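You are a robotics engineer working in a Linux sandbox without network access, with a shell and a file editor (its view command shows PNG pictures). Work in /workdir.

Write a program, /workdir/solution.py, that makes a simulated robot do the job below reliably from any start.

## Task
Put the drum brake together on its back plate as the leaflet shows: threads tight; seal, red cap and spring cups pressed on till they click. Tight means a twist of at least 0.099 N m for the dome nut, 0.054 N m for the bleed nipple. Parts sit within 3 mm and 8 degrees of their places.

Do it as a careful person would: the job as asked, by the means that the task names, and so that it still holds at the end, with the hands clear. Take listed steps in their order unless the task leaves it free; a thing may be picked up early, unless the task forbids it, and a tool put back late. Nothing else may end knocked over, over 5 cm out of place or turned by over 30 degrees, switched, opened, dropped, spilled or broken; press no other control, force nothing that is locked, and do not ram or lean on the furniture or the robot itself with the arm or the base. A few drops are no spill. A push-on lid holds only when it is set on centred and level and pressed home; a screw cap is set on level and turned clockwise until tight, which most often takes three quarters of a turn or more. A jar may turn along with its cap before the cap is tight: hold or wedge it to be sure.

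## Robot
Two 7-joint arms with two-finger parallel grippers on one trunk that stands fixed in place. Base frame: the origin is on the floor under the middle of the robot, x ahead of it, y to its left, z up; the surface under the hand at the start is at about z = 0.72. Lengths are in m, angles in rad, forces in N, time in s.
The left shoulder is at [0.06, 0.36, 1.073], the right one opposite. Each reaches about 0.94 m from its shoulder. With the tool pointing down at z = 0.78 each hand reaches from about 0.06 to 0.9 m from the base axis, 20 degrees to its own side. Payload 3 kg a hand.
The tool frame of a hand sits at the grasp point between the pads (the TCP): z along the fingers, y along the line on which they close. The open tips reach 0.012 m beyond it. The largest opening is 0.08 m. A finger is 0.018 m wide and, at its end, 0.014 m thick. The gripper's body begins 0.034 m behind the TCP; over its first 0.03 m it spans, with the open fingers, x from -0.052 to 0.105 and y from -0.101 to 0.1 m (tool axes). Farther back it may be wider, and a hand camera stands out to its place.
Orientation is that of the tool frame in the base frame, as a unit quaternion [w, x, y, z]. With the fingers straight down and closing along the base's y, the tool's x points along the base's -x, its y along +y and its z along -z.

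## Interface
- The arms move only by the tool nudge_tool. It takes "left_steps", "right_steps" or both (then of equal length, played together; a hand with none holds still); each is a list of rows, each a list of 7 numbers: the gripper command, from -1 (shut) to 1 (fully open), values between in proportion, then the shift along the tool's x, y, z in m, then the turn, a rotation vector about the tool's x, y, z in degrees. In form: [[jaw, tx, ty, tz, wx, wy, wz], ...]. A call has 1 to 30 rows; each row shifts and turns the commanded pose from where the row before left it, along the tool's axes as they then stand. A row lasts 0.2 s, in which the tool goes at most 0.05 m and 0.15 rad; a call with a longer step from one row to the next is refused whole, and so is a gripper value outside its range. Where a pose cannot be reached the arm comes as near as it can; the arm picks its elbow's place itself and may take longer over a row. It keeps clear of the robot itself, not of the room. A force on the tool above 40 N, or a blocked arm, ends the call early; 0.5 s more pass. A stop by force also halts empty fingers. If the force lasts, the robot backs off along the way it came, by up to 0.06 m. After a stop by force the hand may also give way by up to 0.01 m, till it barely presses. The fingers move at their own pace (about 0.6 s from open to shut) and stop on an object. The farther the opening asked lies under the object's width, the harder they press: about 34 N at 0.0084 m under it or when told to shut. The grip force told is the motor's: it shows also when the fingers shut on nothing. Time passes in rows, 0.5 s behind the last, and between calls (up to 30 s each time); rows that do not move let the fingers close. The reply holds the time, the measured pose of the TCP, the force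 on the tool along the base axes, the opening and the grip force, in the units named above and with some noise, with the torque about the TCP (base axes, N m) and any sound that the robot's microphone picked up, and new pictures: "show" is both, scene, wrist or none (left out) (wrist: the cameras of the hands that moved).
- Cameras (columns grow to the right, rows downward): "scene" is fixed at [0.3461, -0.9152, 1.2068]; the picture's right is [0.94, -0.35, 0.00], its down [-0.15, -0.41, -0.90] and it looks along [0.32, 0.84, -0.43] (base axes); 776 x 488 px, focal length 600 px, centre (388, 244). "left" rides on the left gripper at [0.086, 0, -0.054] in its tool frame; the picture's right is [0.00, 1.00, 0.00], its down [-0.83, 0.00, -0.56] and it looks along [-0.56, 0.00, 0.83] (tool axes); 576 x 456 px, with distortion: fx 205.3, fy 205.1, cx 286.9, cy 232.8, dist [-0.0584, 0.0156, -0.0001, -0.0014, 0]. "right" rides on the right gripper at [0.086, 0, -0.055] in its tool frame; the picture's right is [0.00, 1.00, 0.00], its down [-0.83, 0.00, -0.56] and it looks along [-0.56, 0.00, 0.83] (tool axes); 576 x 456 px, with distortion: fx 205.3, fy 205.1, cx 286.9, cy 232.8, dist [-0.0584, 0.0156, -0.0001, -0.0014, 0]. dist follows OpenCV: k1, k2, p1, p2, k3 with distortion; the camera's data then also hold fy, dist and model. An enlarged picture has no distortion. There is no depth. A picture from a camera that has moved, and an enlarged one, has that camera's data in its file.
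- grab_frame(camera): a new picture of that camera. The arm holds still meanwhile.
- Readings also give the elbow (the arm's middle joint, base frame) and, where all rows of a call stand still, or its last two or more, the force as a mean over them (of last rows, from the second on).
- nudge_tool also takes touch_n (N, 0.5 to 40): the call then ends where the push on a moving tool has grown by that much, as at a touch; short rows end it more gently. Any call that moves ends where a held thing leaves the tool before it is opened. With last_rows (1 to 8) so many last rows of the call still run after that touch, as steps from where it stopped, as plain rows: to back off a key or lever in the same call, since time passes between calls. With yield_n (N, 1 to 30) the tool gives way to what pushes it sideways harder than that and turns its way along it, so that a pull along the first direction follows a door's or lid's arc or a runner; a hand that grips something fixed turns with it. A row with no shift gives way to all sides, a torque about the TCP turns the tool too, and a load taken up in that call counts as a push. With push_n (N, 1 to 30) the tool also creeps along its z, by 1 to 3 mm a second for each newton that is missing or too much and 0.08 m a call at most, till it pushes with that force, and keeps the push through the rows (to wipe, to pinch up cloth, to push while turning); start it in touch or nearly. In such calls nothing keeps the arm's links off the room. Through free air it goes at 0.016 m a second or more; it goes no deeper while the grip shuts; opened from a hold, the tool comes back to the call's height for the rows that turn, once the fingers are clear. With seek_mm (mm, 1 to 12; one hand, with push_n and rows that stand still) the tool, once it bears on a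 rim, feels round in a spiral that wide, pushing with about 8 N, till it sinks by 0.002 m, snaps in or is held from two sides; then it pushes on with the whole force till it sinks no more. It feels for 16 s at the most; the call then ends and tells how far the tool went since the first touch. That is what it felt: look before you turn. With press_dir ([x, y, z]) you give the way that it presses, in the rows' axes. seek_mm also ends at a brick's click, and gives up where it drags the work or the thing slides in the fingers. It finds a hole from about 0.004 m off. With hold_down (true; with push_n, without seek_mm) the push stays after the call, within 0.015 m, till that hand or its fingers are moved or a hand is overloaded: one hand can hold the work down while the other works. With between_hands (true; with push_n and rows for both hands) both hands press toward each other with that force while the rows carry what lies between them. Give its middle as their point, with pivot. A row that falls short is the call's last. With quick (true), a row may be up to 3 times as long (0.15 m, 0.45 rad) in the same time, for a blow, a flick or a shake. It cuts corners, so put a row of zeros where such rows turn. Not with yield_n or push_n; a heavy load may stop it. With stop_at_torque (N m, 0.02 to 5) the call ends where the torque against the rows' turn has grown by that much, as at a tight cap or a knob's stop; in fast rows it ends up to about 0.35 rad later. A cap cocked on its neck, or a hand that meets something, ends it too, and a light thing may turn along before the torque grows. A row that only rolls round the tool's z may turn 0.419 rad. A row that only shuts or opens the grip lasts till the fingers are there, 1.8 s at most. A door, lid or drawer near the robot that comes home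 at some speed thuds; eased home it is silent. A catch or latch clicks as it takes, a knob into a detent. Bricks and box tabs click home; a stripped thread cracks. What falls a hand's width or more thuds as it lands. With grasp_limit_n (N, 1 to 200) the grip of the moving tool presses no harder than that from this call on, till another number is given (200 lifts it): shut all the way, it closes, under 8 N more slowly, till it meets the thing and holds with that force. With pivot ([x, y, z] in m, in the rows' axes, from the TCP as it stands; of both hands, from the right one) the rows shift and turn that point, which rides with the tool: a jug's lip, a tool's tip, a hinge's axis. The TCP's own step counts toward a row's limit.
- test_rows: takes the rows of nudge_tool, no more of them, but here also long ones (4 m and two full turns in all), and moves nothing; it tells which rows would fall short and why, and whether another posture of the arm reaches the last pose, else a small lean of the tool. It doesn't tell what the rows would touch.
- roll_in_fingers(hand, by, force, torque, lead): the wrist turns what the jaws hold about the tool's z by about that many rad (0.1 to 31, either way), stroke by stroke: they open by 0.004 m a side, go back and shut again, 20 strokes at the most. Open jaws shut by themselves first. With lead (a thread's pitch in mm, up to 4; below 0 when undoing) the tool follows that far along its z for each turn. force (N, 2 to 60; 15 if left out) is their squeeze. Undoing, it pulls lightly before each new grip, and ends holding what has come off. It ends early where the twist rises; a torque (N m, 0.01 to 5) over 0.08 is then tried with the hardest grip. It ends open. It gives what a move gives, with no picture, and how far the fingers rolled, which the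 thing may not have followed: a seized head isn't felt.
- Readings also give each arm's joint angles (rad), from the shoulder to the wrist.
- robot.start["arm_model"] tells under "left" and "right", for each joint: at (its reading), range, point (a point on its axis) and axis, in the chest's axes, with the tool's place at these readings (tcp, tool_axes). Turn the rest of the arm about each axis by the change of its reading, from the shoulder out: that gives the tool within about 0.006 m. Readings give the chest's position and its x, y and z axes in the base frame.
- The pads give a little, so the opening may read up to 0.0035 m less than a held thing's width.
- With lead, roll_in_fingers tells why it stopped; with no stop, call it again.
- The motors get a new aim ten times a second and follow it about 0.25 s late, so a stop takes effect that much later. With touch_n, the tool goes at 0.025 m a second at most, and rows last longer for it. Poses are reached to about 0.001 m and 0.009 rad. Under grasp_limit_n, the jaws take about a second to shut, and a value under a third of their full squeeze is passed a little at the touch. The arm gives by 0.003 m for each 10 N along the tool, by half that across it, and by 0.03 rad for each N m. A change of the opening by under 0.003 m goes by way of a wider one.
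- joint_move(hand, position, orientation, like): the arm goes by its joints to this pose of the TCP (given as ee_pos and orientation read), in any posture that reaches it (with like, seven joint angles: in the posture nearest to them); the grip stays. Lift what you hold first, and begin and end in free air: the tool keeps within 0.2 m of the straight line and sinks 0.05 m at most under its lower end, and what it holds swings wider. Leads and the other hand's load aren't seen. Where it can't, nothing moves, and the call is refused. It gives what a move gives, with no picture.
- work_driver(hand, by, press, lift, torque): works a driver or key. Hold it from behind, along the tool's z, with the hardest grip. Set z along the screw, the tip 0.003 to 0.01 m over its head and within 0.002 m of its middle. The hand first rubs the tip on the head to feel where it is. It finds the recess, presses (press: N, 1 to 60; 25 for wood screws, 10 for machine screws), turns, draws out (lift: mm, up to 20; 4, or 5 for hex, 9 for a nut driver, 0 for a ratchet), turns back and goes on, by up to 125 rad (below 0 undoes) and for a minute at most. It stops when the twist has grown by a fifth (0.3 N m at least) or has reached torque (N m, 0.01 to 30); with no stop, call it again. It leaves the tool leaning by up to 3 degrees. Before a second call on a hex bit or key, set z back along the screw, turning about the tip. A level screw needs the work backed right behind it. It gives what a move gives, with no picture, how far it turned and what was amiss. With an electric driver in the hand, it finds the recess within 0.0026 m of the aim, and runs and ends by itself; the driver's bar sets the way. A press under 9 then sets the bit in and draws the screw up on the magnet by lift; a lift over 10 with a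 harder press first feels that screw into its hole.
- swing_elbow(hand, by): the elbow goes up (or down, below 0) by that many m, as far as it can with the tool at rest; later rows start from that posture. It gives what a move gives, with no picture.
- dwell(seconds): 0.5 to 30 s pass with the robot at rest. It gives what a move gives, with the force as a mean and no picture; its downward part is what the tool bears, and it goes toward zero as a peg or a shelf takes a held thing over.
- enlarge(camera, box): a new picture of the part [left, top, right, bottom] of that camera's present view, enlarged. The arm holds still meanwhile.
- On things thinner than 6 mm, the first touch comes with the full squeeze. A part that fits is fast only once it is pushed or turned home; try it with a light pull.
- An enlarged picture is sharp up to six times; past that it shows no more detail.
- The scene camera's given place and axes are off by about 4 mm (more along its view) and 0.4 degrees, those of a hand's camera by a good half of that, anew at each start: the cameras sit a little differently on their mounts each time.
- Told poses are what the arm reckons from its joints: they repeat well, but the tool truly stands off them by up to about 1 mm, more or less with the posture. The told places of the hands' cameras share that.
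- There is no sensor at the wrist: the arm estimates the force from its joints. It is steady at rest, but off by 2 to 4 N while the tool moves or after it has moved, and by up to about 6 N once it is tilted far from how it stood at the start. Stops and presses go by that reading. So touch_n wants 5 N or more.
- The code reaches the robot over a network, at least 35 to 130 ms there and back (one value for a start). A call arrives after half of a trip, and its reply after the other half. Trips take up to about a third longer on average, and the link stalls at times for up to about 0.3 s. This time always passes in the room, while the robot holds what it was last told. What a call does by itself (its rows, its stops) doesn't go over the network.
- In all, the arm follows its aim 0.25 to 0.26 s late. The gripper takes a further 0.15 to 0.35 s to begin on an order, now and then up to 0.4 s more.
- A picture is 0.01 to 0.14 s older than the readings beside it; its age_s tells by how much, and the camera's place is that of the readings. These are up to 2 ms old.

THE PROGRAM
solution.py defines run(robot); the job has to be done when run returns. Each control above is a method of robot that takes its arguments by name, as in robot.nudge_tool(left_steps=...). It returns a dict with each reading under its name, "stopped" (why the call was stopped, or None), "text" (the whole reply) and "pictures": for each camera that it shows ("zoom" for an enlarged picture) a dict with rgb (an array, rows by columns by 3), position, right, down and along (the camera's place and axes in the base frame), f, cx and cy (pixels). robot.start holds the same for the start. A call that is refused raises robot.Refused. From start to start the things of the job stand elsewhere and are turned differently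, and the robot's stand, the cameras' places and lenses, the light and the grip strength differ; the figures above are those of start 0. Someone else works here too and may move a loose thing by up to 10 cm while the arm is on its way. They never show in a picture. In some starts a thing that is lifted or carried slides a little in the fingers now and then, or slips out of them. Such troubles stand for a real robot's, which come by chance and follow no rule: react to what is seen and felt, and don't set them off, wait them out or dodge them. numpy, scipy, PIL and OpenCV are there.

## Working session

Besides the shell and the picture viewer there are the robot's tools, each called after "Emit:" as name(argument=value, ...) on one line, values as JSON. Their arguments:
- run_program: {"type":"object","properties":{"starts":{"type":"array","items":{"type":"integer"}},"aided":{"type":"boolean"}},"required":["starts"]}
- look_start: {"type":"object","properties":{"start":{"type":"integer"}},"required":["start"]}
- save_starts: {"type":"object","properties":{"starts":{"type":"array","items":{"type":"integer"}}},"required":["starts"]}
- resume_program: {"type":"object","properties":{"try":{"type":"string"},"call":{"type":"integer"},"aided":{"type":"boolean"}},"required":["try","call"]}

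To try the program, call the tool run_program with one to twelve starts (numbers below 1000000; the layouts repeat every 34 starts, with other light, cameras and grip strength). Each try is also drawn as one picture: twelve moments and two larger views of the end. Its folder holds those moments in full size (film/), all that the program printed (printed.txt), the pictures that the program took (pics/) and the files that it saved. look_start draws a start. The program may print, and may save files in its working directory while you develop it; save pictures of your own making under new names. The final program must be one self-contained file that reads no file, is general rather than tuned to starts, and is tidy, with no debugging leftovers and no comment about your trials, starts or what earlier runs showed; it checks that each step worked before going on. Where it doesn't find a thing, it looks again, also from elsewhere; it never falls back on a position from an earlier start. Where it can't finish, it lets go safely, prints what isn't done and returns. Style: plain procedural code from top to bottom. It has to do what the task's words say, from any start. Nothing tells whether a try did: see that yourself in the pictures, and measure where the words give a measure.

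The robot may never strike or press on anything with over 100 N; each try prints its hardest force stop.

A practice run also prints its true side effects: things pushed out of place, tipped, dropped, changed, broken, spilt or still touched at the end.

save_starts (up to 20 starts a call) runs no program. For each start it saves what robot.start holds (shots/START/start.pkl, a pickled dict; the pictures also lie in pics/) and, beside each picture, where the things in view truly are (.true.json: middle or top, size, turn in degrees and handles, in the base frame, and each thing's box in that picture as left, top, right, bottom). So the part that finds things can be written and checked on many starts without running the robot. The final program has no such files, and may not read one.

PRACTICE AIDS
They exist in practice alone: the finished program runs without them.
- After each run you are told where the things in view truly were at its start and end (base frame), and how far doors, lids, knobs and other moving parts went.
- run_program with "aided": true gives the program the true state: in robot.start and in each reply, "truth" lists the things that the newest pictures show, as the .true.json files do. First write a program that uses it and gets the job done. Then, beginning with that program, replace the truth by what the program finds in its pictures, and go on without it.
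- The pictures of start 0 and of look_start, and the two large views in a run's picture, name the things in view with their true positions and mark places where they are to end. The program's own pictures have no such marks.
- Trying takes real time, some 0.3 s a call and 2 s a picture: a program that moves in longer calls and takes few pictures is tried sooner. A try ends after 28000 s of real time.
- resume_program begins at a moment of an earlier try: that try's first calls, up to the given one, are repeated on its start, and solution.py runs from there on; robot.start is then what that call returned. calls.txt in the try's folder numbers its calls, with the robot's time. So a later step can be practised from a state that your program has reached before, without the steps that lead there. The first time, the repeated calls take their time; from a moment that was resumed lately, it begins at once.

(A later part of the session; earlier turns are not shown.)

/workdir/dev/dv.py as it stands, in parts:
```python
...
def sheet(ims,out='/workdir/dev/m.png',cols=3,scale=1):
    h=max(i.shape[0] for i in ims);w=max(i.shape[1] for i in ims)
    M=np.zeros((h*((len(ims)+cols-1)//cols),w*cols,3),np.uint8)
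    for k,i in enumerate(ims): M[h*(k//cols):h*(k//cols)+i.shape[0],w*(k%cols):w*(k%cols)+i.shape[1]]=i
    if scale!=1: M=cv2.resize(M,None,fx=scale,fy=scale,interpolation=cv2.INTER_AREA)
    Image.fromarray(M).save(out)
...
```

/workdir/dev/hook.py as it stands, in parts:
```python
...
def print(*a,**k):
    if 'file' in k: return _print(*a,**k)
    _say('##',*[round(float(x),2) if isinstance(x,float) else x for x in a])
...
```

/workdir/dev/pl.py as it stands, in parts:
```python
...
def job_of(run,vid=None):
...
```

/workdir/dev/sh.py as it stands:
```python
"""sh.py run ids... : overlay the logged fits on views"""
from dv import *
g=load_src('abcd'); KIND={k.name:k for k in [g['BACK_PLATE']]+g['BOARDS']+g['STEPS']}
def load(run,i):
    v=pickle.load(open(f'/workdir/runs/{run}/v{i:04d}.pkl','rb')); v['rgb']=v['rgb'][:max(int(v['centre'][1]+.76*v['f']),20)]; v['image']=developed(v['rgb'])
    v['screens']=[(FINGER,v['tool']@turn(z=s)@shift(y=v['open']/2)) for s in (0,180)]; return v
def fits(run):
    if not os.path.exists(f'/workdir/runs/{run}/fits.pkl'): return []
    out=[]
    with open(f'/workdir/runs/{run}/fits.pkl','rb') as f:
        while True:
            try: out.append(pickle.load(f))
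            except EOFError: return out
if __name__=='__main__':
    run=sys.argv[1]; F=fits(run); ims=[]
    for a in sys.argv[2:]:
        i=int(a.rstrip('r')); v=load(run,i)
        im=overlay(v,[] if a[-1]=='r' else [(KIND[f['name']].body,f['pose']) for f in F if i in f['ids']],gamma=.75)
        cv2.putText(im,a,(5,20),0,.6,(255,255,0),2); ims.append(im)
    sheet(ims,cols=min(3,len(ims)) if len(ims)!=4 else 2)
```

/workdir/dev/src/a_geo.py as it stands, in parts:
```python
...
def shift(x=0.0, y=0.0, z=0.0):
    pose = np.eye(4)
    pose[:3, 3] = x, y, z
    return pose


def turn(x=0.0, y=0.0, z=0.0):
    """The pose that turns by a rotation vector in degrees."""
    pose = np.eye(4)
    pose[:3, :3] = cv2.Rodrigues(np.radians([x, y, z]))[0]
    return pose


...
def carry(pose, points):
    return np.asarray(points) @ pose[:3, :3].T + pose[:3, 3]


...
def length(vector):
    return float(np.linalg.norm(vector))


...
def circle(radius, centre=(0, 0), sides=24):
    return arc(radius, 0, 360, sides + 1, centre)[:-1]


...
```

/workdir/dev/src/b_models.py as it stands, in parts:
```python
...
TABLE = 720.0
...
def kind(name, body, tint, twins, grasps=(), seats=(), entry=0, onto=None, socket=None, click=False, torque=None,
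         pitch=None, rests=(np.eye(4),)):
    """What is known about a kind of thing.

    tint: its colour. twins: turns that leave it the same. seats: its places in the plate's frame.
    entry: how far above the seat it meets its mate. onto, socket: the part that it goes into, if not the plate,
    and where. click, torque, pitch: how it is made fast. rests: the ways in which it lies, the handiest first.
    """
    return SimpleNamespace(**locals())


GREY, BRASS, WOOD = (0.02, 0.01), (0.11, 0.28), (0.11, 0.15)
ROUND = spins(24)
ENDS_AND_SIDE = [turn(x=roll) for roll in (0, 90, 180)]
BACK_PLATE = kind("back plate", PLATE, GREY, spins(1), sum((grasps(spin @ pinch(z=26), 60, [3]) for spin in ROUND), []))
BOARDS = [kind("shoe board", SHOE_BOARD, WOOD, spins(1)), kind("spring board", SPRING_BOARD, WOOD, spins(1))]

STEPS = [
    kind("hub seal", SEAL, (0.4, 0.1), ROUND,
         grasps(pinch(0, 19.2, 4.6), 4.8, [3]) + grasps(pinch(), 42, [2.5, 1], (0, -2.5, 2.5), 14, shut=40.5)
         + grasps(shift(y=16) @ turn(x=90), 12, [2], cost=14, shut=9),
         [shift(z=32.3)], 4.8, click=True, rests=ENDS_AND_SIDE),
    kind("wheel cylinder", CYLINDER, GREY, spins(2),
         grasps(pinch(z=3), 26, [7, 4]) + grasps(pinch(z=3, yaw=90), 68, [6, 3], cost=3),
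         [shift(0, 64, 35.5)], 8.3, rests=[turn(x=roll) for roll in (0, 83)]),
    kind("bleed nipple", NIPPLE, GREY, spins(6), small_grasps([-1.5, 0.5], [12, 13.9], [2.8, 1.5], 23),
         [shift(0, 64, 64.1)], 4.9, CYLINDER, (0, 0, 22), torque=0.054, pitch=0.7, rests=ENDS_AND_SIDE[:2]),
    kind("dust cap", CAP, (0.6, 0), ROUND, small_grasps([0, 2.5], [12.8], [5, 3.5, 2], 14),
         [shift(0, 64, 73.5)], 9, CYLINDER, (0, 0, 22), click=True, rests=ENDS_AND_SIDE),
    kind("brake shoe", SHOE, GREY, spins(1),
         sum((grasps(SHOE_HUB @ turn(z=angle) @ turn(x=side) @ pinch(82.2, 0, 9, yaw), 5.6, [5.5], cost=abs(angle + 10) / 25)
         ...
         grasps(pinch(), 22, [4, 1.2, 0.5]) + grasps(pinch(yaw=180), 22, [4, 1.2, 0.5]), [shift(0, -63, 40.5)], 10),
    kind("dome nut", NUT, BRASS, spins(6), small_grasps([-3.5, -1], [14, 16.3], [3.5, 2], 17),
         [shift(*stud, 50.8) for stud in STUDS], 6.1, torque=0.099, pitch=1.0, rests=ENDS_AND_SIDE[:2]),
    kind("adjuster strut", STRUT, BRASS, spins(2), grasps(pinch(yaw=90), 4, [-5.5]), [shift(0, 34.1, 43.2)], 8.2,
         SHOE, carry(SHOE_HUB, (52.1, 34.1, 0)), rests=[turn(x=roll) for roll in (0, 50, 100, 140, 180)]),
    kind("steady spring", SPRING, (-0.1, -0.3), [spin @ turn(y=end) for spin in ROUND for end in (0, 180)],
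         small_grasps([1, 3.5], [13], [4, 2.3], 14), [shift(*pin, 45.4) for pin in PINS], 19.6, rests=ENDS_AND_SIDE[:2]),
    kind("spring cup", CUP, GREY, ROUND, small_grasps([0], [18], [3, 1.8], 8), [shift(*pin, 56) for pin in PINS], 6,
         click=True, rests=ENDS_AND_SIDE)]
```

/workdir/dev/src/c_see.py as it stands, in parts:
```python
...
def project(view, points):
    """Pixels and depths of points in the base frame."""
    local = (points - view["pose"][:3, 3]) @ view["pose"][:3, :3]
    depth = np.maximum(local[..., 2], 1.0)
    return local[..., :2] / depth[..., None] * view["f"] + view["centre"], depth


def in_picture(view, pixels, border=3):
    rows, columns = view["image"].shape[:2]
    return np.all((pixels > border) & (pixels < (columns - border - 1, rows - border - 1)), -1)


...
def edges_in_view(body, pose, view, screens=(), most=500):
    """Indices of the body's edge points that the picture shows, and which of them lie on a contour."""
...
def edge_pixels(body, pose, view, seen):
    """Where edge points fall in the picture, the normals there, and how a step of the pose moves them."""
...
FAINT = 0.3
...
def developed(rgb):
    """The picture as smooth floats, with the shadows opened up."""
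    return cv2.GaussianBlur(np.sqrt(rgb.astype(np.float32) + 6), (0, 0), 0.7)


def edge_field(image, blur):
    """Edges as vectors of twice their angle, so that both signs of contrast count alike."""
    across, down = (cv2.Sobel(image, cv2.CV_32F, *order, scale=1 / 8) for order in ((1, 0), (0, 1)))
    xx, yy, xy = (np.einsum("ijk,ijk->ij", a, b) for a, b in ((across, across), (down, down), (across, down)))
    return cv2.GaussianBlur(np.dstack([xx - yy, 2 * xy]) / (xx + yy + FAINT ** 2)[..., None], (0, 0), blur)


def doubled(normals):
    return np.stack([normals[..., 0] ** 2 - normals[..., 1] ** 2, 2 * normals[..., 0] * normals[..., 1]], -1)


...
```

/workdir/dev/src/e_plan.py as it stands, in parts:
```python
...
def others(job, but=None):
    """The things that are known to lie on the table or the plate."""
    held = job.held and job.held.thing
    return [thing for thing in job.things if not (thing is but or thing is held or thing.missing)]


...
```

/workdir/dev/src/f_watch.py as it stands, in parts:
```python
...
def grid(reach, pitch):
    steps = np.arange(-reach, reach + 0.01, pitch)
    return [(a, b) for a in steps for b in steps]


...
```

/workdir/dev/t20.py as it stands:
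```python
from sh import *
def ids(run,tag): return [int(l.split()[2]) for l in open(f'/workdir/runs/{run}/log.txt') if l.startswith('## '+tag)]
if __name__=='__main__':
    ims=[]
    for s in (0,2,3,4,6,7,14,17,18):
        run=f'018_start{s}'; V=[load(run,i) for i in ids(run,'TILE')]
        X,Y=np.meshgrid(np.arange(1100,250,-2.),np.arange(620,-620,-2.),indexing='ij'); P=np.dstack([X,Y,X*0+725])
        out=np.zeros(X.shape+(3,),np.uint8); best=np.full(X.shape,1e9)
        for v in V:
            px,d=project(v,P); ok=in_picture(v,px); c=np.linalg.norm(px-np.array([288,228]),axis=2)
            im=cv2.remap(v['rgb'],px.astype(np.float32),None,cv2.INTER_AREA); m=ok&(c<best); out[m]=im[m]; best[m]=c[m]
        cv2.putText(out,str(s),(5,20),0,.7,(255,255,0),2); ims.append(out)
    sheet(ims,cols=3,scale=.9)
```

```bash
cd /workdir/dev; python3 - <<'EOF'
s=open('src/b_models.py').read()
s=s.replace('GREY, BRASS, WOOD = (0.02, 0.01), (0.11, 0.28), (0.11, 0.15)','GREY, BRASS, WOOD = (0.02, 0.015), (0.1, 0.2), (0.1, 0.11)')
s=s.replace('SEAL, (0.4, 0.1)','SEAL, (0.35, 0.07)').replace('CAP, (0.6, 0)','CAP, (0.52, 0.02)').replace('(-0.1, -0.3)','(-0.08, -0.22)')
s=s.replace('''    return SimpleNamespace(**locals())''','''    return SimpleNamespace(**locals(), stencils={})''')
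open('src/b_models.py','w').write(s)
EOF
cat > src/g_find.py <<'EOF'

# ---------------------------------------------------------------- finding things

AREA = np.array([(300, -590), (960, 590)])
LEVEL = TABLE + 15
NADIR = turn(x=180)
MAP_SCALE = 1.5
STENCIL_RADIUS, STENCIL_REACH = 18, 26


def likeness(rgb, tint):
    """How well each pixel has this tint."""
    colour = cv2.GaussianBlur(rgb.astype(np.float32), (0, 0), 0.8) + 4
    tints = -np.diff(colour, axis=2) / colour.sum(2, keepdims=True)
    return np.exp(-0.5 * np.sum(np.square(tints - np.float32(tint)), 2) / (0.05 + 0.2 * length(tint)) ** 2)


def mapped(view, middle, half):
    """The part of a view round a point, as a map with x to the right and y upward, and the edges in that."""
    steps = np.arange(-half, half, 1 / MAP_SCALE)
    x, y = np.meshgrid(middle[0] + steps, middle[1] - steps)
    pixels = project(view, np.dstack([x, y, np.full_like(x, LEVEL)]))[0]
    shown = cv2.erode(in_picture(view, pixels).astype(np.float32), np.ones((5, 5)))
    rgb, image = (cv2.remap(view[name], pixels.astype(np.float32), None, cv2.INTER_LINEAR) for name in ("rgb", "image"))
    return SimpleNamespace(middle=np.array(middle), half=half, eye=view["pose"][:3, 3], rgb=rgb, shown=shown,
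                           edges=edge_field(image, 0.5) * shown[..., None])


def resting_poses(kind):
    """All the ways in which a thing may lie, as far as they look different."""
    poses, twins = [], np.array(kind.twins)
    step = 10 if kind.body["radius"] > 30 else 15
    for rest, yaw in product(kind.rests, range(0, 360, step)):
        pose = turn(z=yaw) @ rest
        if not any(np.einsum("ij,kij->k", pose, known @ twins).max() > 3.98 for known in poses):
            poses.append(pose)
    return poses


def stencils(kind, eye):
    """Maps of a thing's edges and area in each resting pose, for an eye at this offset from it."""
    if eye not in kind.stencils:
        kind.stencils[eye] = []
        for pose in resting_poses(kind):
            stencil = np.zeros((2 * STENCIL_REACH + 1, 2 * STENCIL_REACH + 1, 3), np.float32)
            view = dict(pose=shift(*eye) @ NADIR, f=eye[2] * STENCIL_RADIUS / kind.body["radius"], centre=0, image=stencil)
            view["centre"] = STENCIL_REACH - project(view, np.zeros(3))[0]
            seen, _ = edges_in_view(kind.body, pose, view, most=250)
            pixels, normals, _ = edge_pixels(kind.body, pose, view, seen)
            np.add.at(stencil[..., :2], tuple(np.round(pixels.T[::-1]).astype(int)), doubled(normals) / len(seen))
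            area = project(view, carry(pose, kind.body["cloud"]))[0]
            stencil[..., 2][tuple(np.round(area[in_picture(view, area)].T[::-1]).astype(int))] = 1
            stencil[..., 2] /= stencil[..., 2].sum()
            kind.stencils[eye].append((pose, stencil))
    return kind.stencils[eye]


def candidates(kind, chart):
    """The best match in each cell of a map for each resting pose, as (score, pose, eye)."""
    scale = STENCIL_RADIUS / kind.body["radius"]
    zoom = scale / MAP_SCALE
    layers = np.dstack([chart.edges / min(zoom, 1) ** 0.7, 0.4 * likeness(chart.rgb, kind.tint) * chart.shown])
    layers = cv2.resize(layers, None, fx=zoom, fy=zoom, interpolation=cv2.INTER_AREA)
    layers = np.pad(cv2.GaussianBlur(layers, (0, 0), 0.9), [(STENCIL_REACH,) * 2] * 2 + [(0, 0)])
    found = []
    pitch = 70 if kind.body["radius"] < 30 else 140
    for cell in grid(140 if pitch == 70 else 70, pitch):
        offset = np.round((chart.eye - (*chart.middle + cell, LEVEL)) / 35) * 35
        low = np.round((chart.half + np.multiply(cell, (1, -1)) - pitch / 2) * scale).astype(int)
        high = low + int(pitch * scale) + 2 * STENCIL_REACH + 2
        patch = layers[low[1]:high[1], low[0]:high[0]]
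        for pose, stencil in stencils(kind, tuple(offset)):
            _, score, _, peak = cv2.minMaxLoc(cv2.matchTemplate(patch, stencil, cv2.TM_CCORR))
            spot = chart.middle + ((low + peak + 0.5) / scale - chart.half) * (1, -1)
            if np.all((spot > AREA[0]) & (spot < AREA[1])):
                found.append((score, shift(*spot, LEVEL) @ pose, chart.eye))
    return found
EOF
cat > t22.py <<'EOF'
from pl import *
from sh import load
from t20 import ids
cv2.setNumThreads(1)
def centres(): return [(x,y) for ys in ([440,220],[-420,-210,0]) for i,y in enumerate(ys) for x in [430,620,810][::(-1)**i]]
def charts(run): return [mapped(load(run,i),c,190) for i,c in zip(ids(run,'TILE'),centres())]
def groups(C,r):
    G=[]
    for c in sorted(C,key=lambda c:-c[0])[:3000]:
        for g_ in G:
            if length(g_[0][1][:2,3]-c[1][:2,3])<r: g_.append(c); break
        else:
            if len(G)<12: G.append([c])
    return G
if __name__=='__main__':
  for s in sys.argv[1:]:
    run=f'018_start{s}'; I=ids(run,'TILE'); job=job_of(run,I[0]); t0=time.time(); M=charts(run); out=[]; ALL={}
    for k in [BACK_PLATE]+BOARDS+STEPS:
        t1=time.time(); C=[c for m in M for c in candidates(k,m)]; r=max(12,k.body['radius']*.4); G=groups(C,r); ALL[k.name]=G
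        T=[t for t in job.things if t.kind is k]
        hit=[any(length(t.pose[:2,3]-g_[0][1][:2,3])<r+4 for t in T) for g_ in G]
        last=max([i for i,h in enumerate(hit) if h],default=3)
        out.append(k.name.split()[-1][:5]+':'+''.join(('+' if h else '-')+f'{g_[0][0]*100:.0f}' for h,g_ in list(zip(hit,G))[:last+2])+('' if sum(hit)>=len(T) else '!!'))
    print(s,' '.join(out),f'{time.time()-t0:.0f}s',flush=True); pickle.dump(ALL,open(f'/tmp/cand{s}.pkl','wb'))
EOF
export OMP_NUM_THREADS=1 OPENBLAS_NUM_THREADS=1; (timeout 560 python3 t22.py 0 2 3 4 6 > /tmp/a.txt 2>&1 &  timeout 560 python3 t22.py 7 14 17 18 19 > /tmp/b.txt 2>&1; wait); cat /tmp/a.txt /tmp/b.txt
```

```text
Traceback (most recent call last):
  File "/workdir/dev/t22.py", line 19, in <module>
    t1=time.time(); C=[c for m in M for c in candidates(k,m)]; r=max(12,k.body['radius']*.4); G=groups(C,r); ALL[k.name]=G
                                             ~~~~~~~~~~^^^^^
  File "/workdir/dev/src/g_find.py", line 73, in candidates
    _, score, _, peak = cv2.minMaxLoc(cv2.matchTemplate(patch, stencil, cv2.TM_CCORR))
                                      ~~~~~~~~~~~~~~~~~^^^^^^^^^^^^^^^^^^^^^^^^^^^^^^
cv2.error: OpenCV(4.12.0) /io/opencv/modules/imgproc/src/templmatch.cpp:1168: error: (-215:Assertion failed) (depth == CV_8U || depth == CV_32F) && type == _templ.type() && _img.dims() <= 2 in function 'matchTemplate'

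Traceback (most recent call last):
  File "/workdir/dev/t22.py", line 19, in <module>
    t1=time.time(); C=[c for m in M for c in candidates(k,m)]; r=max(12,k.body['radius']*.4); G=groups(C,r); ALL[k.name]=G
                                             ~~~~~~~~~~^^^^^
  File "/workdir/dev/src/g_find.py", line 73, in candidates
    _, score, _, peak = cv2.minMaxLoc(cv2.matchTemplate(patch, stencil, cv2.TM_CCORR))
                                      ~~~~~~~~~~~~~~~~~^^^^^^^^^^^^^^^^^^^^^^^^^^^^^^
cv2.error: OpenCV(4.12.0) /io/opencv/modules/imgproc/src/templmatch.cpp:1168: error: (-215:Assertion failed) (depth == CV_8U || depth == CV_32F) && type == _templ.type() && _img.dims() <= 2 in function 'matchTemplate'
```

```bash
cd /workdir/dev; python3 - <<'EOF'
s=open('src/g_find.py').read()
s=s.replace("layers = cv2.resize(layers, None","layers = cv2.resize(layers.astype(np.float32), None")
s=s.replace("grid(140 if pitch == 70 else 70, pitch)","grid(140 - pitch / 2, pitch)")
s=s.replace('''            if np.all((spot > AREA[0]) & (spot < AREA[1])):
                found.append''','''            found.append''').replace("AREA = np.array([(300, -590), (960, 590)])\n","")
open('src/g_find.py','w').write(s)
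EOF
export OMP_NUM_THREADS=1 OPENBLAS_NUM_THREADS=1; (timeout 560 python3 t22.py 0 2 3 4 6 > /tmp/a.txt 2>&1 &  timeout 560 python3 t22.py 7 14 17 18 19 > /tmp/b.txt 2>&1; wait); cat /tmp/a.txt /tmp/b.txt
```

```text
0 plate:+142-83 board:-159+130-126 board:-120-107+106-97 seal:+126-104 cylin:-91-86-85-83-83-82+82-82 nippl:+75-73 cap:+99-82 shoe:+180-175-171+168-152 link:+138-103 nut:-70-69+67+66-65 strut:-119-112+107-106 sprin:+107+99-85 cup:+105+105-103 182s
2 plate:+160-85 board:-148+116-111 board:-118-101-95+92-91 seal:+144-99 cylin:+92-91 nippl:-89-77-74-73-73!! cap:+108-80 shoe:+184-170-170-162+161-155-148-145-141+140-138+132 link:+140-106 nut:+78+75-71 strut:-119-116-106-101-99+95-94 sprin:+97+91-88 cup:-107-105-104-103-101-99-99-99+98+98-98 160s
3 plate:+141-88 board:-164-105-98-98-96!! board:-123-91-89-83+79-76 seal:+141-97 cylin:-94-82-81-81-78!! nippl:-76-75-72-71-71!! cap:+101-81 shoe:-162-158-155+142-142-140-133-133-131+128-127 link:+133-101 nut:+77+75-68 strut:-126-120-117-116-113+106-100 sprin:+107+95-91 cup:+101-100+100-99 197s
7 plate:+160-92 board:-172+117-111 board:-131-116+96-90 seal:+122-109 cylin:-94-91+89-84 nippl:-81-80-77-75-73-72-70-70-69-68-68+68 cap:+90-84 shoe:-179-178-172-165+156+153-151 link:+155-105 nut:-76+74-73-73-73+67-63 strut:-131-120-120-119+117-111 sprin:+100+94-91 cup:-109+107-106-104+103-102 181s
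14 plate:+135-94 board:+124+104-102 board:-110+110-85 seal:+135-96 cylin:-100-91-91+86-82 nippl:-77-74-73-72+71-71 cap:+103-82 shoe:+181-172-166-158+154-147-135-133+132-132 link:+154-100 nut:+75-72-70+69-68 strut:-109+106-101 sprin:+101+97-82 cup:+100-98-98+97-95 162s
17 plate:+138-91 board:-176+139-120 board:-131-131+102-86 seal:+124-97 cylin:-99-89-85-84-82+80-79 nippl:-86-80-78-78-75!! cap:+96-78 shoe:+194-183-174+167-166-147-146-142-141-136+133-132 link:+142-98 nut:+73+69-68 strut:+125-124 sprin:+101+92-88 cup:-103-103+101-101-101+100-100 200s
```

```bash
cd /workdir/dev; cat > t23.py <<'EOF'
from t22 import *
rows=[]
for s,name in ((3,'wheel cylinder'),(7,'bleed nipple'),(17,'bleed nipple'),(2,'spring cup'),(7,'dome nut'),(7,'brake shoe'),(3,'adjuster strut'),(3,'shoe board')):
    run=f'018_start{s}'; V=[load(run,i) for i in ids(run,'TILE')]; G=pickle.load(open(f'/tmp/cand{s}.pkl','rb'))[name]; k=KIND[name]
    job=job_of(run,V[0]['id']); T=[t for t in job.things if t.kind is k][0]
    items=[(g_[0][1],min(V,key=lambda v:length(v['pose'][:3,3]-g_[0][2]))) for g_ in G[:7]]+[(T.pose,min(V,key=lambda v:length(v['pose'][:2,3]+[160,0]-T.pose[:2,3])))]
    for j,(P,v) in enumerate(items):
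        c,d=project(v,P[:3,3]); h=k.body['radius']*1.7*v['f']/d; z=80/h
        im=cv2.warpAffine(v['rgb'],np.array([[z,0,80-z*c[0]],[0,z,80-z*c[1]]]),(160,160),flags=cv2.INTER_CUBIC)
        seen,_=edges_in_view(k.body,P,v,most=90)
        if j<7:
            for p in (project(v,carry(P,k.body['points'][seen]))[0]-c)*z+80: cv2.circle(im,tuple(p.round().astype(int)),1,(0,255,0),-1)
        rows.append(im)
sheet(rows,cols=8)
EOF
python3 t23.py
```

```text
(no output)
```

View /workdir/dev/m.png

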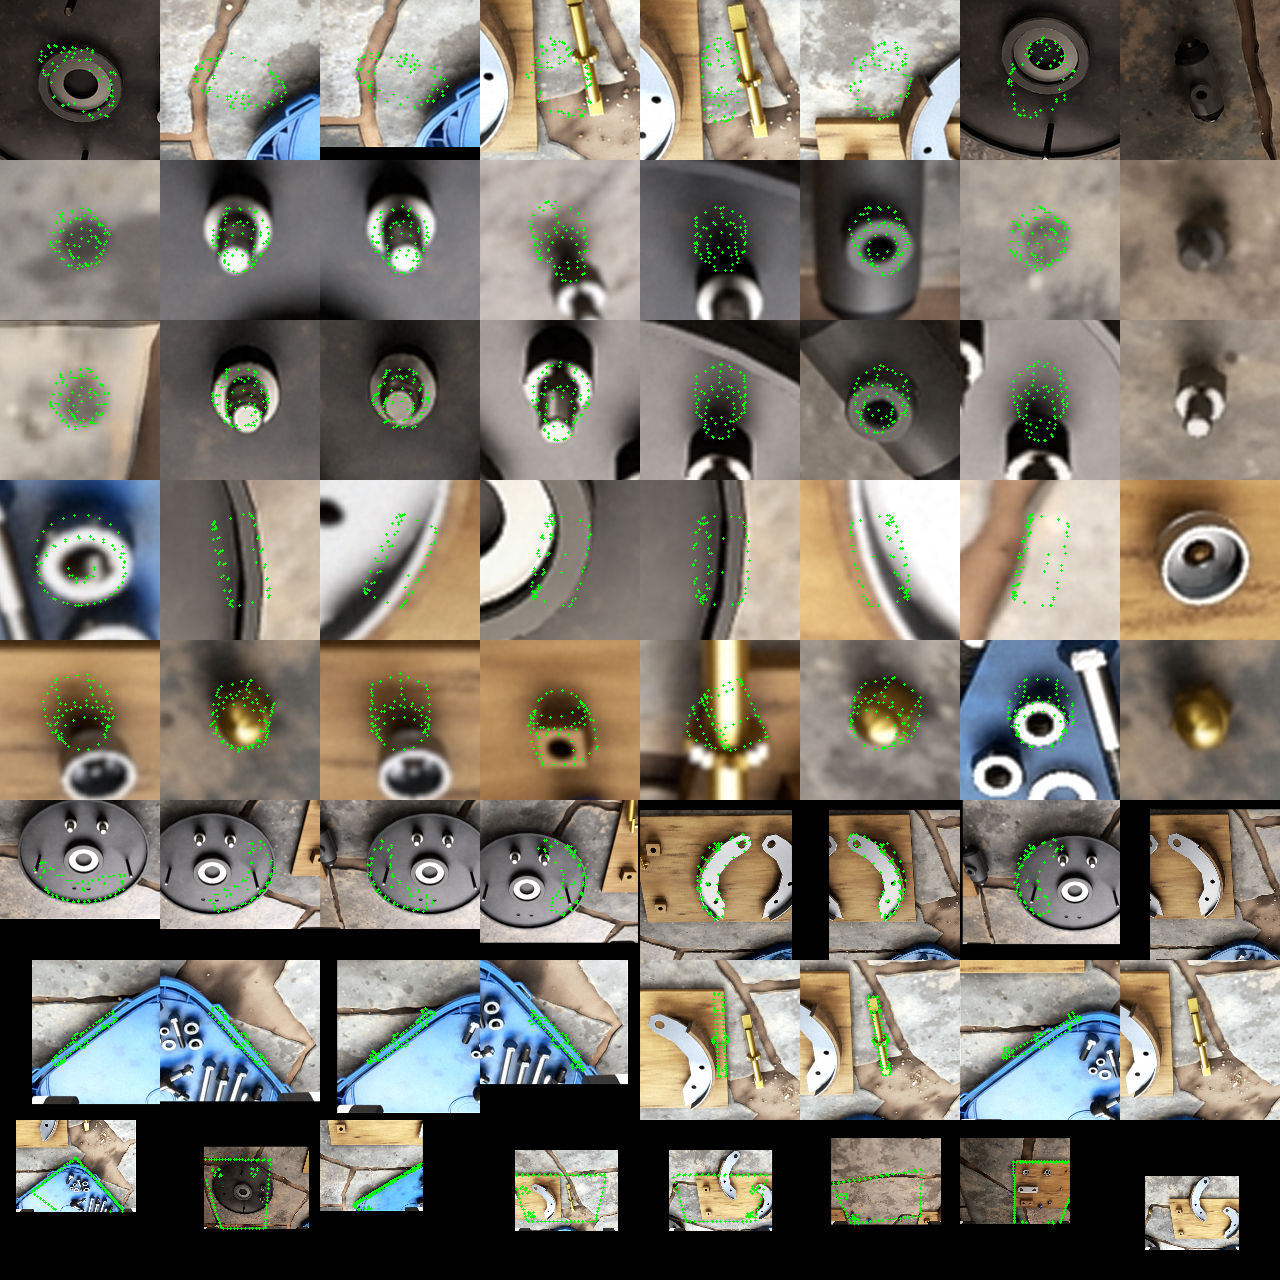

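```bash
cd /workdir/dev; python3 - <<'EOF'
s=open('src/b_models.py').read()
s=s.replace('''         pitch=None, rests=(np.eye(4),)):''','''         pitch=None, rests=(np.eye(4),), dark=False):''')
s=s.replace("tint: its colour. twins","tint, dark: its colour. twins")
s=s.replace("for roll in (0, 83)])","for roll in (0, 83)], dark=True)")
s=s.replace("torque=0.054, pitch=0.7, rests=ENDS_AND_SIDE[:2])","torque=0.054, pitch=0.7, rests=ENDS_AND_SIDE[:2], dark=True)")
open('src/b_models.py','w').write(s)
s=open('src/g_find.py').read()
i=s.index('def mapped'); 
s=s[:i]+'''def mapped(view, middle):
    """The part of a view round a point, as a map with x to the right and y upward."""
    steps = np.arange(-MAP_REACH, MAP_REACH, 1 / MAP_SCALE)
    x, y = np.meshgrid(middle[0] + steps, middle[1] - steps)
    pixels = project(view, np.dstack([x, y, np.full_like(x, LEVEL)]))[0].astype(np.float32)
    rgb = cv2.remap(view["rgb"], pixels, None, cv2.INTER_LINEAR, borderMode=cv2.BORDER_REPLICATE)
    return SimpleNamespace(middle=np.array(middle), view=view, rgb=rgb, shown=in_picture(view, pixels))


def map_layers(kind, chart):
    """A map at the scale of the kind's stencils: its edges in each direction, and how much it looks like the kind."""
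    size = int(round(2 * MAP_REACH * STENCIL_RADIUS / kind.body["radius"]))
    fine = min(3 * size, len(chart.rgb))
    field = edge_field(developed(cv2.resize(chart.rgb, (fine, fine), interpolation=cv2.INTER_AREA)), 0.5, PAR['faint'])
    strength = np.linalg.norm(field, axis=2, keepdims=True) + 1e-6
    edges = (strength * np.maximum(field @ DIRECTIONS.T / strength, 0) ** PAR['pow']).astype(np.float32)
    edges = cv2.dilate(edges, np.ones((int(PAR['dil'] * fine / size) | 1,) * 2))
    edges -= PAR['iso'] * edges.mean(2, keepdims=True)
    shade = np.log(chart.rgb.mean(2) + 8)
    look_alike = likeness(chart.rgb, kind.tint) - kind.dark * (shade - np.median(shade)) * PAR['dark']
    shown = cv2.resize(chart.shown.astype(np.float32), (size, size), interpolation=cv2.INTER_AREA)[..., None]
    layers = np.dstack([cv2.resize(layer.astype(np.float32), (size, size), interpolation=cv2.INTER_AREA)
                        for layer in (*edges.transpose(2, 0, 1), look_alike)])
    return np.pad(cv2.GaussianBlur(layers * shown, (0, 0), 0.6).transpose(2, 0, 1), [(0, 0)] + [(STENCIL_REACH,) * 2] * 2)


def resting_poses(kind):
    """All the ways in which a thing may lie, as far as they look different, each with the index of its rest."""
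    poses, twins = [], np.array(kind.twins)
    for (index, rest), yaw in product(enumerate(kind.rests), range(0, 360, 10 if kind.body["radius"] > 30 else 15)):
        pose = turn(z=yaw) @ rest
        if not any(np.einsum("ij,kij->k", pose, known @ twins).max() > 3.98 for _, known in poses):
            poses.append((index, pose))
    return poses


def few(rows, count):
    return rows[np.linspace(0, len(rows) - 1, min(count, len(rows))).astype(int)]


def stencil(body, pose, eye):
    """Where the body's edges, its area and its surroundings lie in the layers of a map, seen from this offset."""
    canvas = np.zeros((2 * STENCIL_REACH + 1,) * 2, np.uint8)
    view = dict(pose=shift(*eye) @ NADIR, f=eye[2] * STENCIL_RADIUS / body["radius"], centre=0, image=canvas)
    view["centre"] = STENCIL_REACH - project(view, np.zeros(3))[0]
    seen, contour = edges_in_view(body, pose, view, most=300)
    pixels, normals, _ = edge_pixels(body, pose, view, seen)
    edges = np.c_[np.argmax(doubled(normals) @ DIRECTIONS.T, 1), np.round(pixels[:, ::-1])].astype(int)
    edges = edges[np.sort(np.unique(edges // (2, 3, 3), axis=0, return_index=True)[1])]
    cloud = project(view, carry(pose, body["cloud"]))[0]
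    canvas[tuple(np.round(cloud[in_picture(view, cloud, 0), ::-1].T).astype(int))] = 1
    away = cv2.distanceTransform(1 - cv2.morphologyEx(canvas, cv2.MORPH_CLOSE, np.ones((4, 4))), cv2.DIST_L2, 3)
    area, around = (np.insert(np.argwhere(mask), 0, len(DIRECTIONS), 1) for mask in (away == 0, abs(away - 3) < 1))
    return few(edges, 60), few(area, 23), few(around, 23)


def candidates(kind, chart):
    """The best match in each cell of a map for each resting pose, as (score, pose, view)."""
    scale = STENCIL_RADIUS / kind.body["radius"]
    layers, poses, found = map_layers(kind, chart), resting_poses(kind), []
    pitch = 70 if kind.body["radius"] < 30 else 140
    windows = np.lib.stride_tricks.sliding_window_view(layers, (int(pitch * scale) + 1,) * 2, (1, 2))
    for cell in grid(140 - pitch / 2, pitch):
        eye = tuple(np.round((chart.view["pose"][:3, 3] - (*chart.middle + cell, LEVEL)) / 35) * 35)
        if eye not in kind.stencils:
            kind.stencils[eye] = [stencil(kind.body, pose, eye) for _, pose in poses]
        column, row = np.round((MAP_REACH + np.multiply(cell, (1, -1)) - pitch / 2) * scale).astype(int)
        for (index, pose), parts in zip(poses, kind.stencils[eye]):
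            edges, area, around = (windows[tuple((part + (0, row, column)).T)].mean(0) for part in parts)
            scores = edges + PAR['in'] * np.minimum(area, 1) + PAR['con'] * np.minimum(area - around, 0.7)
            _, score, _, peak = cv2.minMaxLoc(scores)
            spot = chart.middle + ((np.add(peak, (column, row)) + 0.5) / scale - MAP_REACH) * (1, -1)
            found.append((score - PAR['rest'] * (index > 0), shift(*spot, LEVEL) @ pose, chart.view))
    return found
'''
s=s.replace("MAP_SCALE = 1.5","MAP_SCALE, MAP_REACH = 1.5, 230\nDIRECTIONS = circle(1, sides=8).astype(np.float32)\nPAR={'faint':.6,'pow':2,'dil':2,'iso':.5,'dark':1,'in':.2,'con':.4,'rest':.04}")
open('src/g_find.py','w').write(s)
s=open('src/c_see.py').read()
s=s.replace("def edge_field(image, blur):","def edge_field(image, blur, faint=FAINT):").replace("(xx + yy + FAINT ** 2)","(xx + yy + faint ** 2)")
open('src/c_see.py','w').write(s)
s=open('t22.py').read()
s=s.replace("c,190)","c)").replace("ALL[k.name]=G","ALL[k.name]=[[(a,b,c['id']) for a,b,c in g_] for g_ in G]")
s=s.replace("def charts(run): return [mapped(load(run,i),c)","def charts(run): return [mapped(dict(load(run,i),id=i),c)")
s=s.replace("+('' if sum(hit)>=len(T) else '!!'))","+('' if sum(hit)>=len(T) else '!!')+(f'({time.time()-t1:.0f}s)' if s==sys.argv[1] else ''))")
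open('t22.py','w').write(s)
s=open('t23.py').read()
s=s.replace("min(V,key=lambda v:length(v['pose'][:3,3]-g_[0][2]))","load(run,g_[0][2])")
open('t23.py','w').write(s)
EOF
export OMP_NUM_THREADS=1 OPENBLAS_NUM_THREADS=1; (timeout 400 python3 t22.py 3 2 0 > /tmp/a.txt 2>&1 &  timeout 400 python3 t22.py 7 14 17 > /tmp/b.txt 2>&1; wait); cat /tmp/a.txt /tmp/b.txt
```

```text
3 plate:+80-63(3s) board:-69-68-66-64-63-59+58-58(2s) board:-64+63-61-60+60+57-57(2s) seal:+98-51(5s) cylin:-77+73-70(4s) nippl:-79-78-76-76-73!!(9s) cap:+91-56(13s) shoe:+74+72-65(3s) link:+107-66(3s) nut:+62+61-49(8s) strut:+63-61(6s) sprin:+99+87-56(8s) cup:+96+92-80(13s) 80s
2 plate:+77-67 board:-75-73-69-68+68-68 board:+72-69-65+65-62 seal:+103-57+49-46 cylin:+89-76-71-70+70-69-68-67-66+66-65 nippl:-78-76-73+71-70 cap:+83-55 shoe:+89+85+77+72-67 link:+106-75 nut:+67+60-54 strut:+72-58 sprin:+88+81-51-48-48-47-46-44-44-43-43+41 cup:+91-87+84-73 69s
0 plate:+80-60+59-59 board:-70-67+63-63-62-61+60-60 board:+71-67 seal:+87-57 cylin:+86-76-74-73-71-70-70-69+68-68 nippl:-80-79-78-74-73!! cap:+87-56 shoe:+85+74-71-70-67-67+66-65 link:+109-68 nut:-54+51-49!! strut:-63+63-55 sprin:+96+89-52 cup:+98+97-87 70s
7 plate:+63-63(3s) board:+72-70(2s) board:+71-69-68-66+64-63(2s) seal:+85-59(5s) cylin:-84+83-80(4s) nippl:-80-75-75-73-72-72+71-70(9s) cap:+81-59(12s) shoe:+92+87-73(3s) link:+111-71(3s) nut:+62+59-52(9s) strut:-60-60+59-56(6s) sprin:+90+81-55(8s) cup:+94-91+90-79(12s) 78s
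14 plate:+72-63 board:-74-73-67-66-66-64-64+62-61 board:+82-65-63-62+61-60 seal:+103-56-51+43-41+40-39 cylin:+75-74 nippl:-77-72-69-68-68!! cap:+85-58 shoe:+83+77-74 link:+108-77 nut:+66+51-50 strut:+66-54 sprin:+95+86-47 cup:+90+86-79 66s
17 plate:+82-64 board:-74+73-71 board:+73-70 seal:+84-56 cylin:+90-72 nippl:-81-75-73-73-71!! cap:+86-54 shoe:+97+85-73-71-67-67-66-65-64-64-63+62 link:+110-75 nut:+59-52+47-47 strut:+67-59 sprin:+93+79-55 cup:-90+89+89-89 70s
```

```bash
cd /workdir/dev; cat > t23.py <<'EOF'
from t22 import *
rows=[]
for a in sys.argv[1:]:
    s,name=a.split(':'); name=[n for n in KIND if name in n][0]
    run=f'018_start{s}'; V=[load(run,i) for i in ids(run,'TILE')]; G=pickle.load(open(f'/tmp/cand{s}.pkl','rb'))[name]; k=KIND[name]
    job=job_of(run,ids(run,'TILE')[0]); T=[t for t in job.things if t.kind is k][0]
    items=[(g_[0][1],load(run,g_[0][2])) for g_ in G[:7]]+[(T.pose,min(V,key=lambda v:length(v['pose'][:2,3]+[160,0]-T.pose[:2,3])))]
    for j,(P,v) in enumerate(items):
        c,d=project(v,P[:3,3]); h=k.body['radius']*(1.7 if k.grasps else 1.1)*v['f']/d; z=80/h
        im=cv2.warpAffine(v['rgb'],np.array([[z,0,80-z*c[0]],[0,z,80-z*c[1]]]),(160,160),flags=cv2.INTER_CUBIC)
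        seen,_=edges_in_view(k.body,P,v,most=60)
        if j<7:
            for p in (project(v,carry(P,k.body['points'][seen]))[0]-c)*z+80: cv2.circle(im,tuple(p.round().astype(int)),1,(0,255,0),-1)
        rows.append(im)
sheet(rows,cols=8)
EOF
python3 t23.py 3:nipple 0:nipple 14:nipple 17:nipple 0:nut "3:shoe b" "14:shoe b"
```

```text
(no output)
```

View /workdir/dev/m.png

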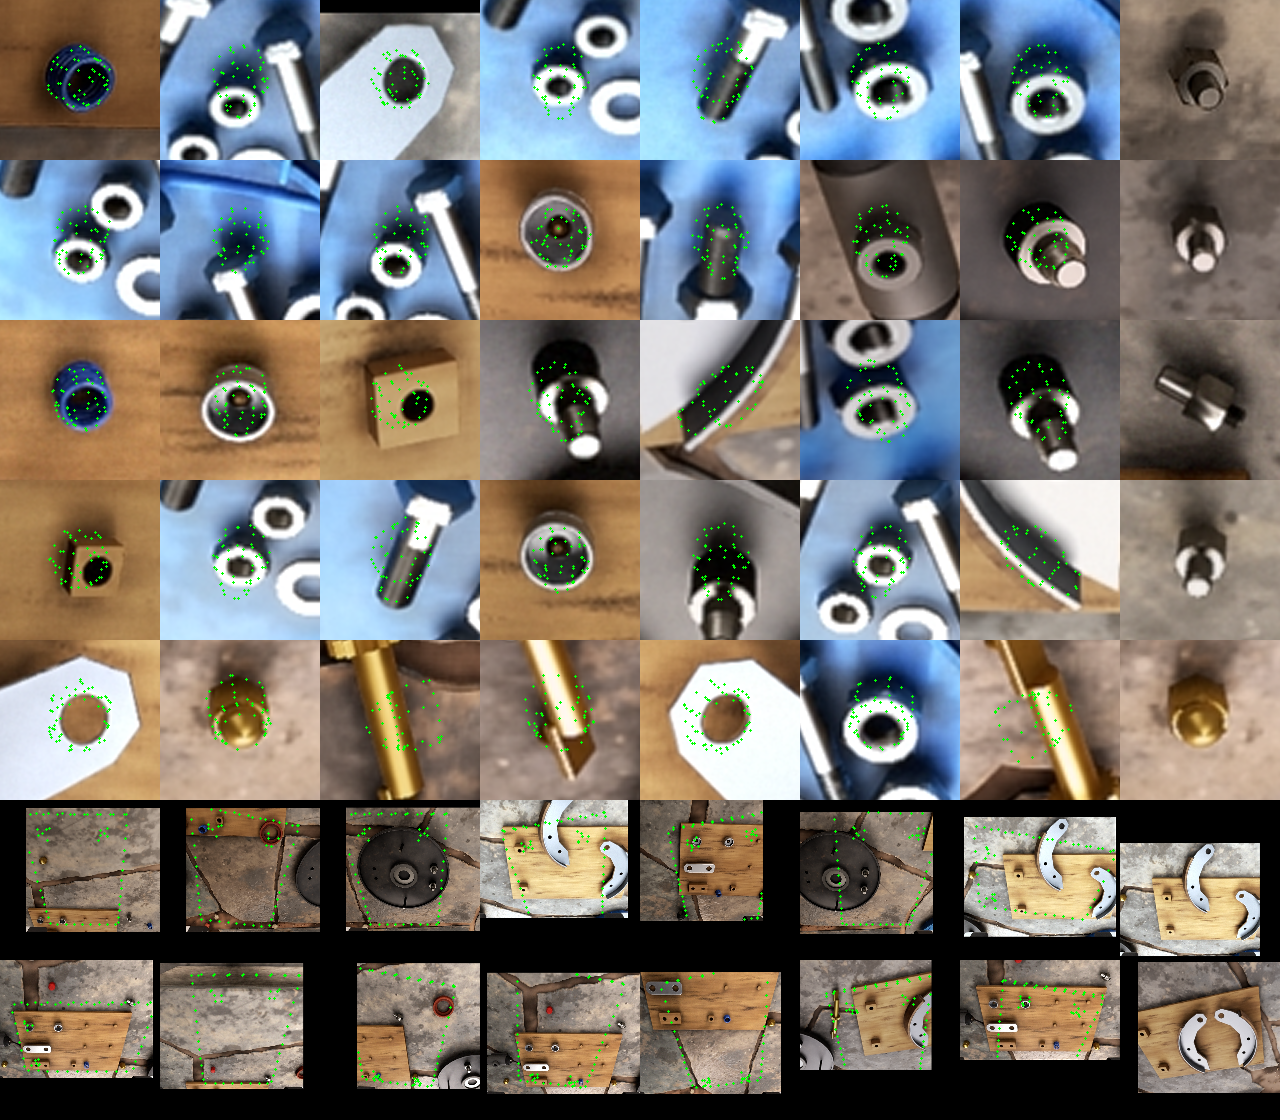

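```bash
cd /workdir/dev; python3 - <<'EOF'
s=open('src/b_models.py').read()
s=s.replace('GREY, BRASS, WOOD = (0.02, 0.015), (0.1, 0.2), (0.1, 0.11)','GREY, BRASS, WOOD, TRAY_BLUE = (0, 0), (0.08, 0.18), (0.075, 0.09), (-0.1, -0.13)')
s=s.replace('SEAL, (0.35, 0.07)','SEAL, (0.33, 0.05)').replace('CAP, (0.52, 0.02)','CAP, (0.5, 0)').replace('(-0.08, -0.22)','(-0.1, -0.24)')
open('src/b_models.py','w').write(s)
s=open('src/g_find.py').read()
s=s.replace("(0.05 + 0.2 * length(tint))","(0.04 + 0.2 * length(tint))")
s=s.replace("def map_layers(kind, chart):",'''def taken(job, chart):
    """Where the map shows the tray or the outlines of things that are known already."""
    mask = np.zeros(chart.shown.shape, np.uint8)
    eye = chart.view["pose"][:3, 3]
    for thing in others(job):
        rays = carry(thing.pose, thing.body["points"]) - eye
        spots = eye[:2] + rays[:, :2] * (LEVEL - eye[2]) / rays[:, 2:]
        pixels = np.round(((spots - chart.middle) * (1, -1) + MAP_REACH) * MAP_SCALE).astype(int)
        mask[tuple(pixels[np.all((pixels >= 0) & (pixels < len(mask)), 1), ::-1].T)] = 1
    tray = cv2.blur(likeness(chart.rgb, TRAY_BLUE), (91, 91)) > 0.15
    return cv2.morphologyEx(cv2.dilate(mask, np.ones((4, 4))), cv2.MORPH_CLOSE, np.ones((13, 13))) | tray


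def map_layers(job, kind, chart):''')
s=s.replace('''    look_alike = likeness(chart.rgb, kind.tint) - kind.dark * (shade - np.median(shade)) * PAR['dark']
''','''    look_alike = likeness(chart.rgb, kind.tint) * (np.clip(0.3 + PAR['dark'] * (np.median(shade) - shade), 0, 1.2) if kind.dark else 1)
''')
i=s.index('    shown = cv2.resize(chart.shown'); j=s.index('def resting_poses')
s=s[:i]+'''    layers = [cv2.resize(layer.astype(np.float32), (size, size), interpolation=cv2.INTER_AREA)
              for layer in (*edges.transpose(2, 0, 1), look_alike, taken(job, chart), chart.shown)]
    *layers, shown = (np.pad(cv2.GaussianBlur(layer, (0, 0), 0.6), STENCIL_REACH) for layer in layers)
    return np.array([layer * shown + np.average(layer, weights=shown) * (1 - shown) for layer in layers])


'''+s[j:]
s=s.replace("def candidates(kind, chart):","def candidates(job, kind, chart):").replace("map_layers(kind, chart), resting","map_layers(job, kind, chart), resting")
s=s.replace("    return few(edges, 60), few(area, 23), few(around, 23)","    return few(edges, 60), few(area, 23), few(around, 23), few(area, 13) + (1, 0, 0)")
s=s.replace("edges, area, around = (","edges, area, around, known = (")
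s=s.replace("PAR['con'] * np.minimum(area - around, 0.7)","PAR['con'] * np.minimum(area - around, 0.7) - PAR['known'] * np.maximum(known - 0.4, 0)")
s=s.replace("'rest':.04}","'rest':.04,'known':.7}")
open('src/g_find.py','w').write(s)
s=open('t22.py').read()
s=s.replace("def charts(run): return [mapped(dict(load(run,i),id=i),c) for i,c in zip(ids(run,'TILE'),centres())]",'''def wb(run):
    W={}
    for i in ids(run,'OVER'):
        v=load(run,i); m=np.median(v['rgb'].reshape(-1,3),0); W[v['hand']]=m/m.mean()
    return W
def loadw(run,i,W):
    v=load(run,i); v['rgb']=np.clip(v['rgb']/W[v['hand']],0,255).astype(np.uint8); v['id']=i; return v
def charts(run): W=wb(run); return [mapped(loadw(run,i,W),c) for i,c in zip(ids(run,'TILE'),centres())]
ORDER=[BACK_PLATE,BOARDS[1],BOARDS[0]]+[KIND[n] for n in ('brake shoe','anchor link','adjuster strut','wheel cylinder','hub seal','dust cap','steady spring','spring cup','dome nut','bleed nipple')]''')
s=s.replace("    for k in [BACK_PLATE]+BOARDS+STEPS:\n","    for t in job.things: t.missing=True\n    for k in ORDER:\n").replace("candidates(k,m)","candidates(job,k,m)")
s=s.replace("        hit=[","        for t in T: t.missing=False\n        hit=[").replace("last=max([i for i,h in enumerate(hit) if h],default=3)","last=([i for i,h in enumerate(hit) if h]+[3,3])[len(T)-1]")
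open('t22.py','w').write(s)
EOF
export OMP_NUM_THREADS=1 OPENBLAS_NUM_THREADS=1; (timeout 570 python3 t22.py 3 2 0 4 6 > /tmp/a.txt 2>&1 &  timeout 570 python3 t22.py 7 14 17 18 19 > /tmp/b.txt 2>&1; wait); cat /tmp/a.txt /tmp/b.txt
```

```text
3 plate:-60-59-56-54-52!!(4s) board:+69-67(3s) board:-76-69-69-69-67+65-63(2s) shoe:+73+72-64(4s) link:-67-65-64-64+60-60(4s) strut:+62-58(7s) cylin:-55-45-45-42-42!!(5s) seal:+98-50(5s) cap:-56+48-34(13s) sprin:+80-43-42-35-35!!(9s) cup:+69-66-66+62-62(13s) nut:-45-40-40-38-38!!(10s) nippl:-52-48-46+44-42(11s) 88s
2 plate:+58-58 board:+75-64 board:-72-69-68+66-65 shoe:+83+68+67 link:+99-70 strut:+71-55 cylin:+71+60 seal:+101+48 cap:+81-51 sprin:+85+82+50 cup:+77+68-67 nut:+67+59-45 nippl:-48-48-45+45-44 78s
0 plate:-55-55-55-55-55!! board:+77-68 board:-70-68-66-65-65-64-63+63-62 shoe:+76+69-69 link:+85-69 strut:+63-53 cylin:+63+53 seal:+83-46 cap:-56+44-35 sprin:+96+49-41 cup:+77+76-63 nut:+57-46-45-40-39-39-39-38-37-36-36+35 nippl:-53-52-50+50-47 72s
4 plate:-55-55-52-52-51!! board:+74-67 board:-70-68-66-66+63-59 shoe:+85+78-70 link:+101-73 strut:+71-53 cylin:-49-47-44-44-42!! seal:+96+58 cap:-58+55-47 sprin:+96+78-37 cup:+79+76-63 nut:-45+42-40-39-39!! nippl:+58-53 76s
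6 plate:-58-56+55-54 board:+72-66 board:-71-68-66-65-64-62+61-60 shoe:+76+73-68 link:+83-67 strut:+63-62 cylin:+76+64 seal:+77+46 cap:+87-49 sprin:+86+82-40 cup:+71-67+65-63 nut:+60+52-40 nippl:-52+51+51 73s
7 plate:-54-53-52-51-51!!(3s) board:+75-69(3s) board:-73-70-69+68-67(3s) shoe:+79+74-66(4s) link:+106-66(4s) strut:+57-56(7s) cylin:+58-54(4s) seal:+81-51(5s) cap:+78-52(13s) sprin:+87+78-43(9s) cup:+76+74-63(13s) nut:+61+56-50(10s) nippl:-52-51-50-49-49-48+44-44(10s) 86s
14 plate:+58-55 board:+81+69 board:-79-70-69-67-64-62-62+61-60 shoe:+73+66-64 link:+94-64 strut:+64-53 cylin:-56-52-51-49-49!! seal:+102-50 cap:+83-59 sprin:+87+86-38 cup:+69+65-57 nut:+65+52-43 nippl:-49-49+48-47 79s
17 plate:-55-54-54-52-52!! board:+79-69 board:-78-68-67+67-65 shoe:+88+70-65 link:+100-62 strut:+66-57 cylin:+69-54 seal:+81-49 cap:+82-37 sprin:+63+49-40 cup:+72+67-63 nut:+58+47-42 nippl:-57+51-49 68s
18 plate:-54-54-53-53-53!! board:+82+68 board:-74-73-71-67-67-65+65-64 shoe:+78+74-64 link:+99-66 strut:+68-54 cylin:+72-58 seal:+93-50 cap:+72-44 sprin:+75+57-35 cup:+65+65-63 nut:+61+49-41 nippl:-50-48-47-46-46!! 76s
19 plate:-52-51-50-50-50!! board:+79-65 board:-74-66-66-65-64!! shoe:+73+69-62 link:+75-60 strut:+62-52 cylin:-57-49-48-47-46!! seal:+89-46 cap:-54-41+40-39 sprin:+84-42+41-40 cup:+65-64-57-57+57-56 nut:+48-45-44+40-39 nippl:-54-50-50+48-46 76s
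```

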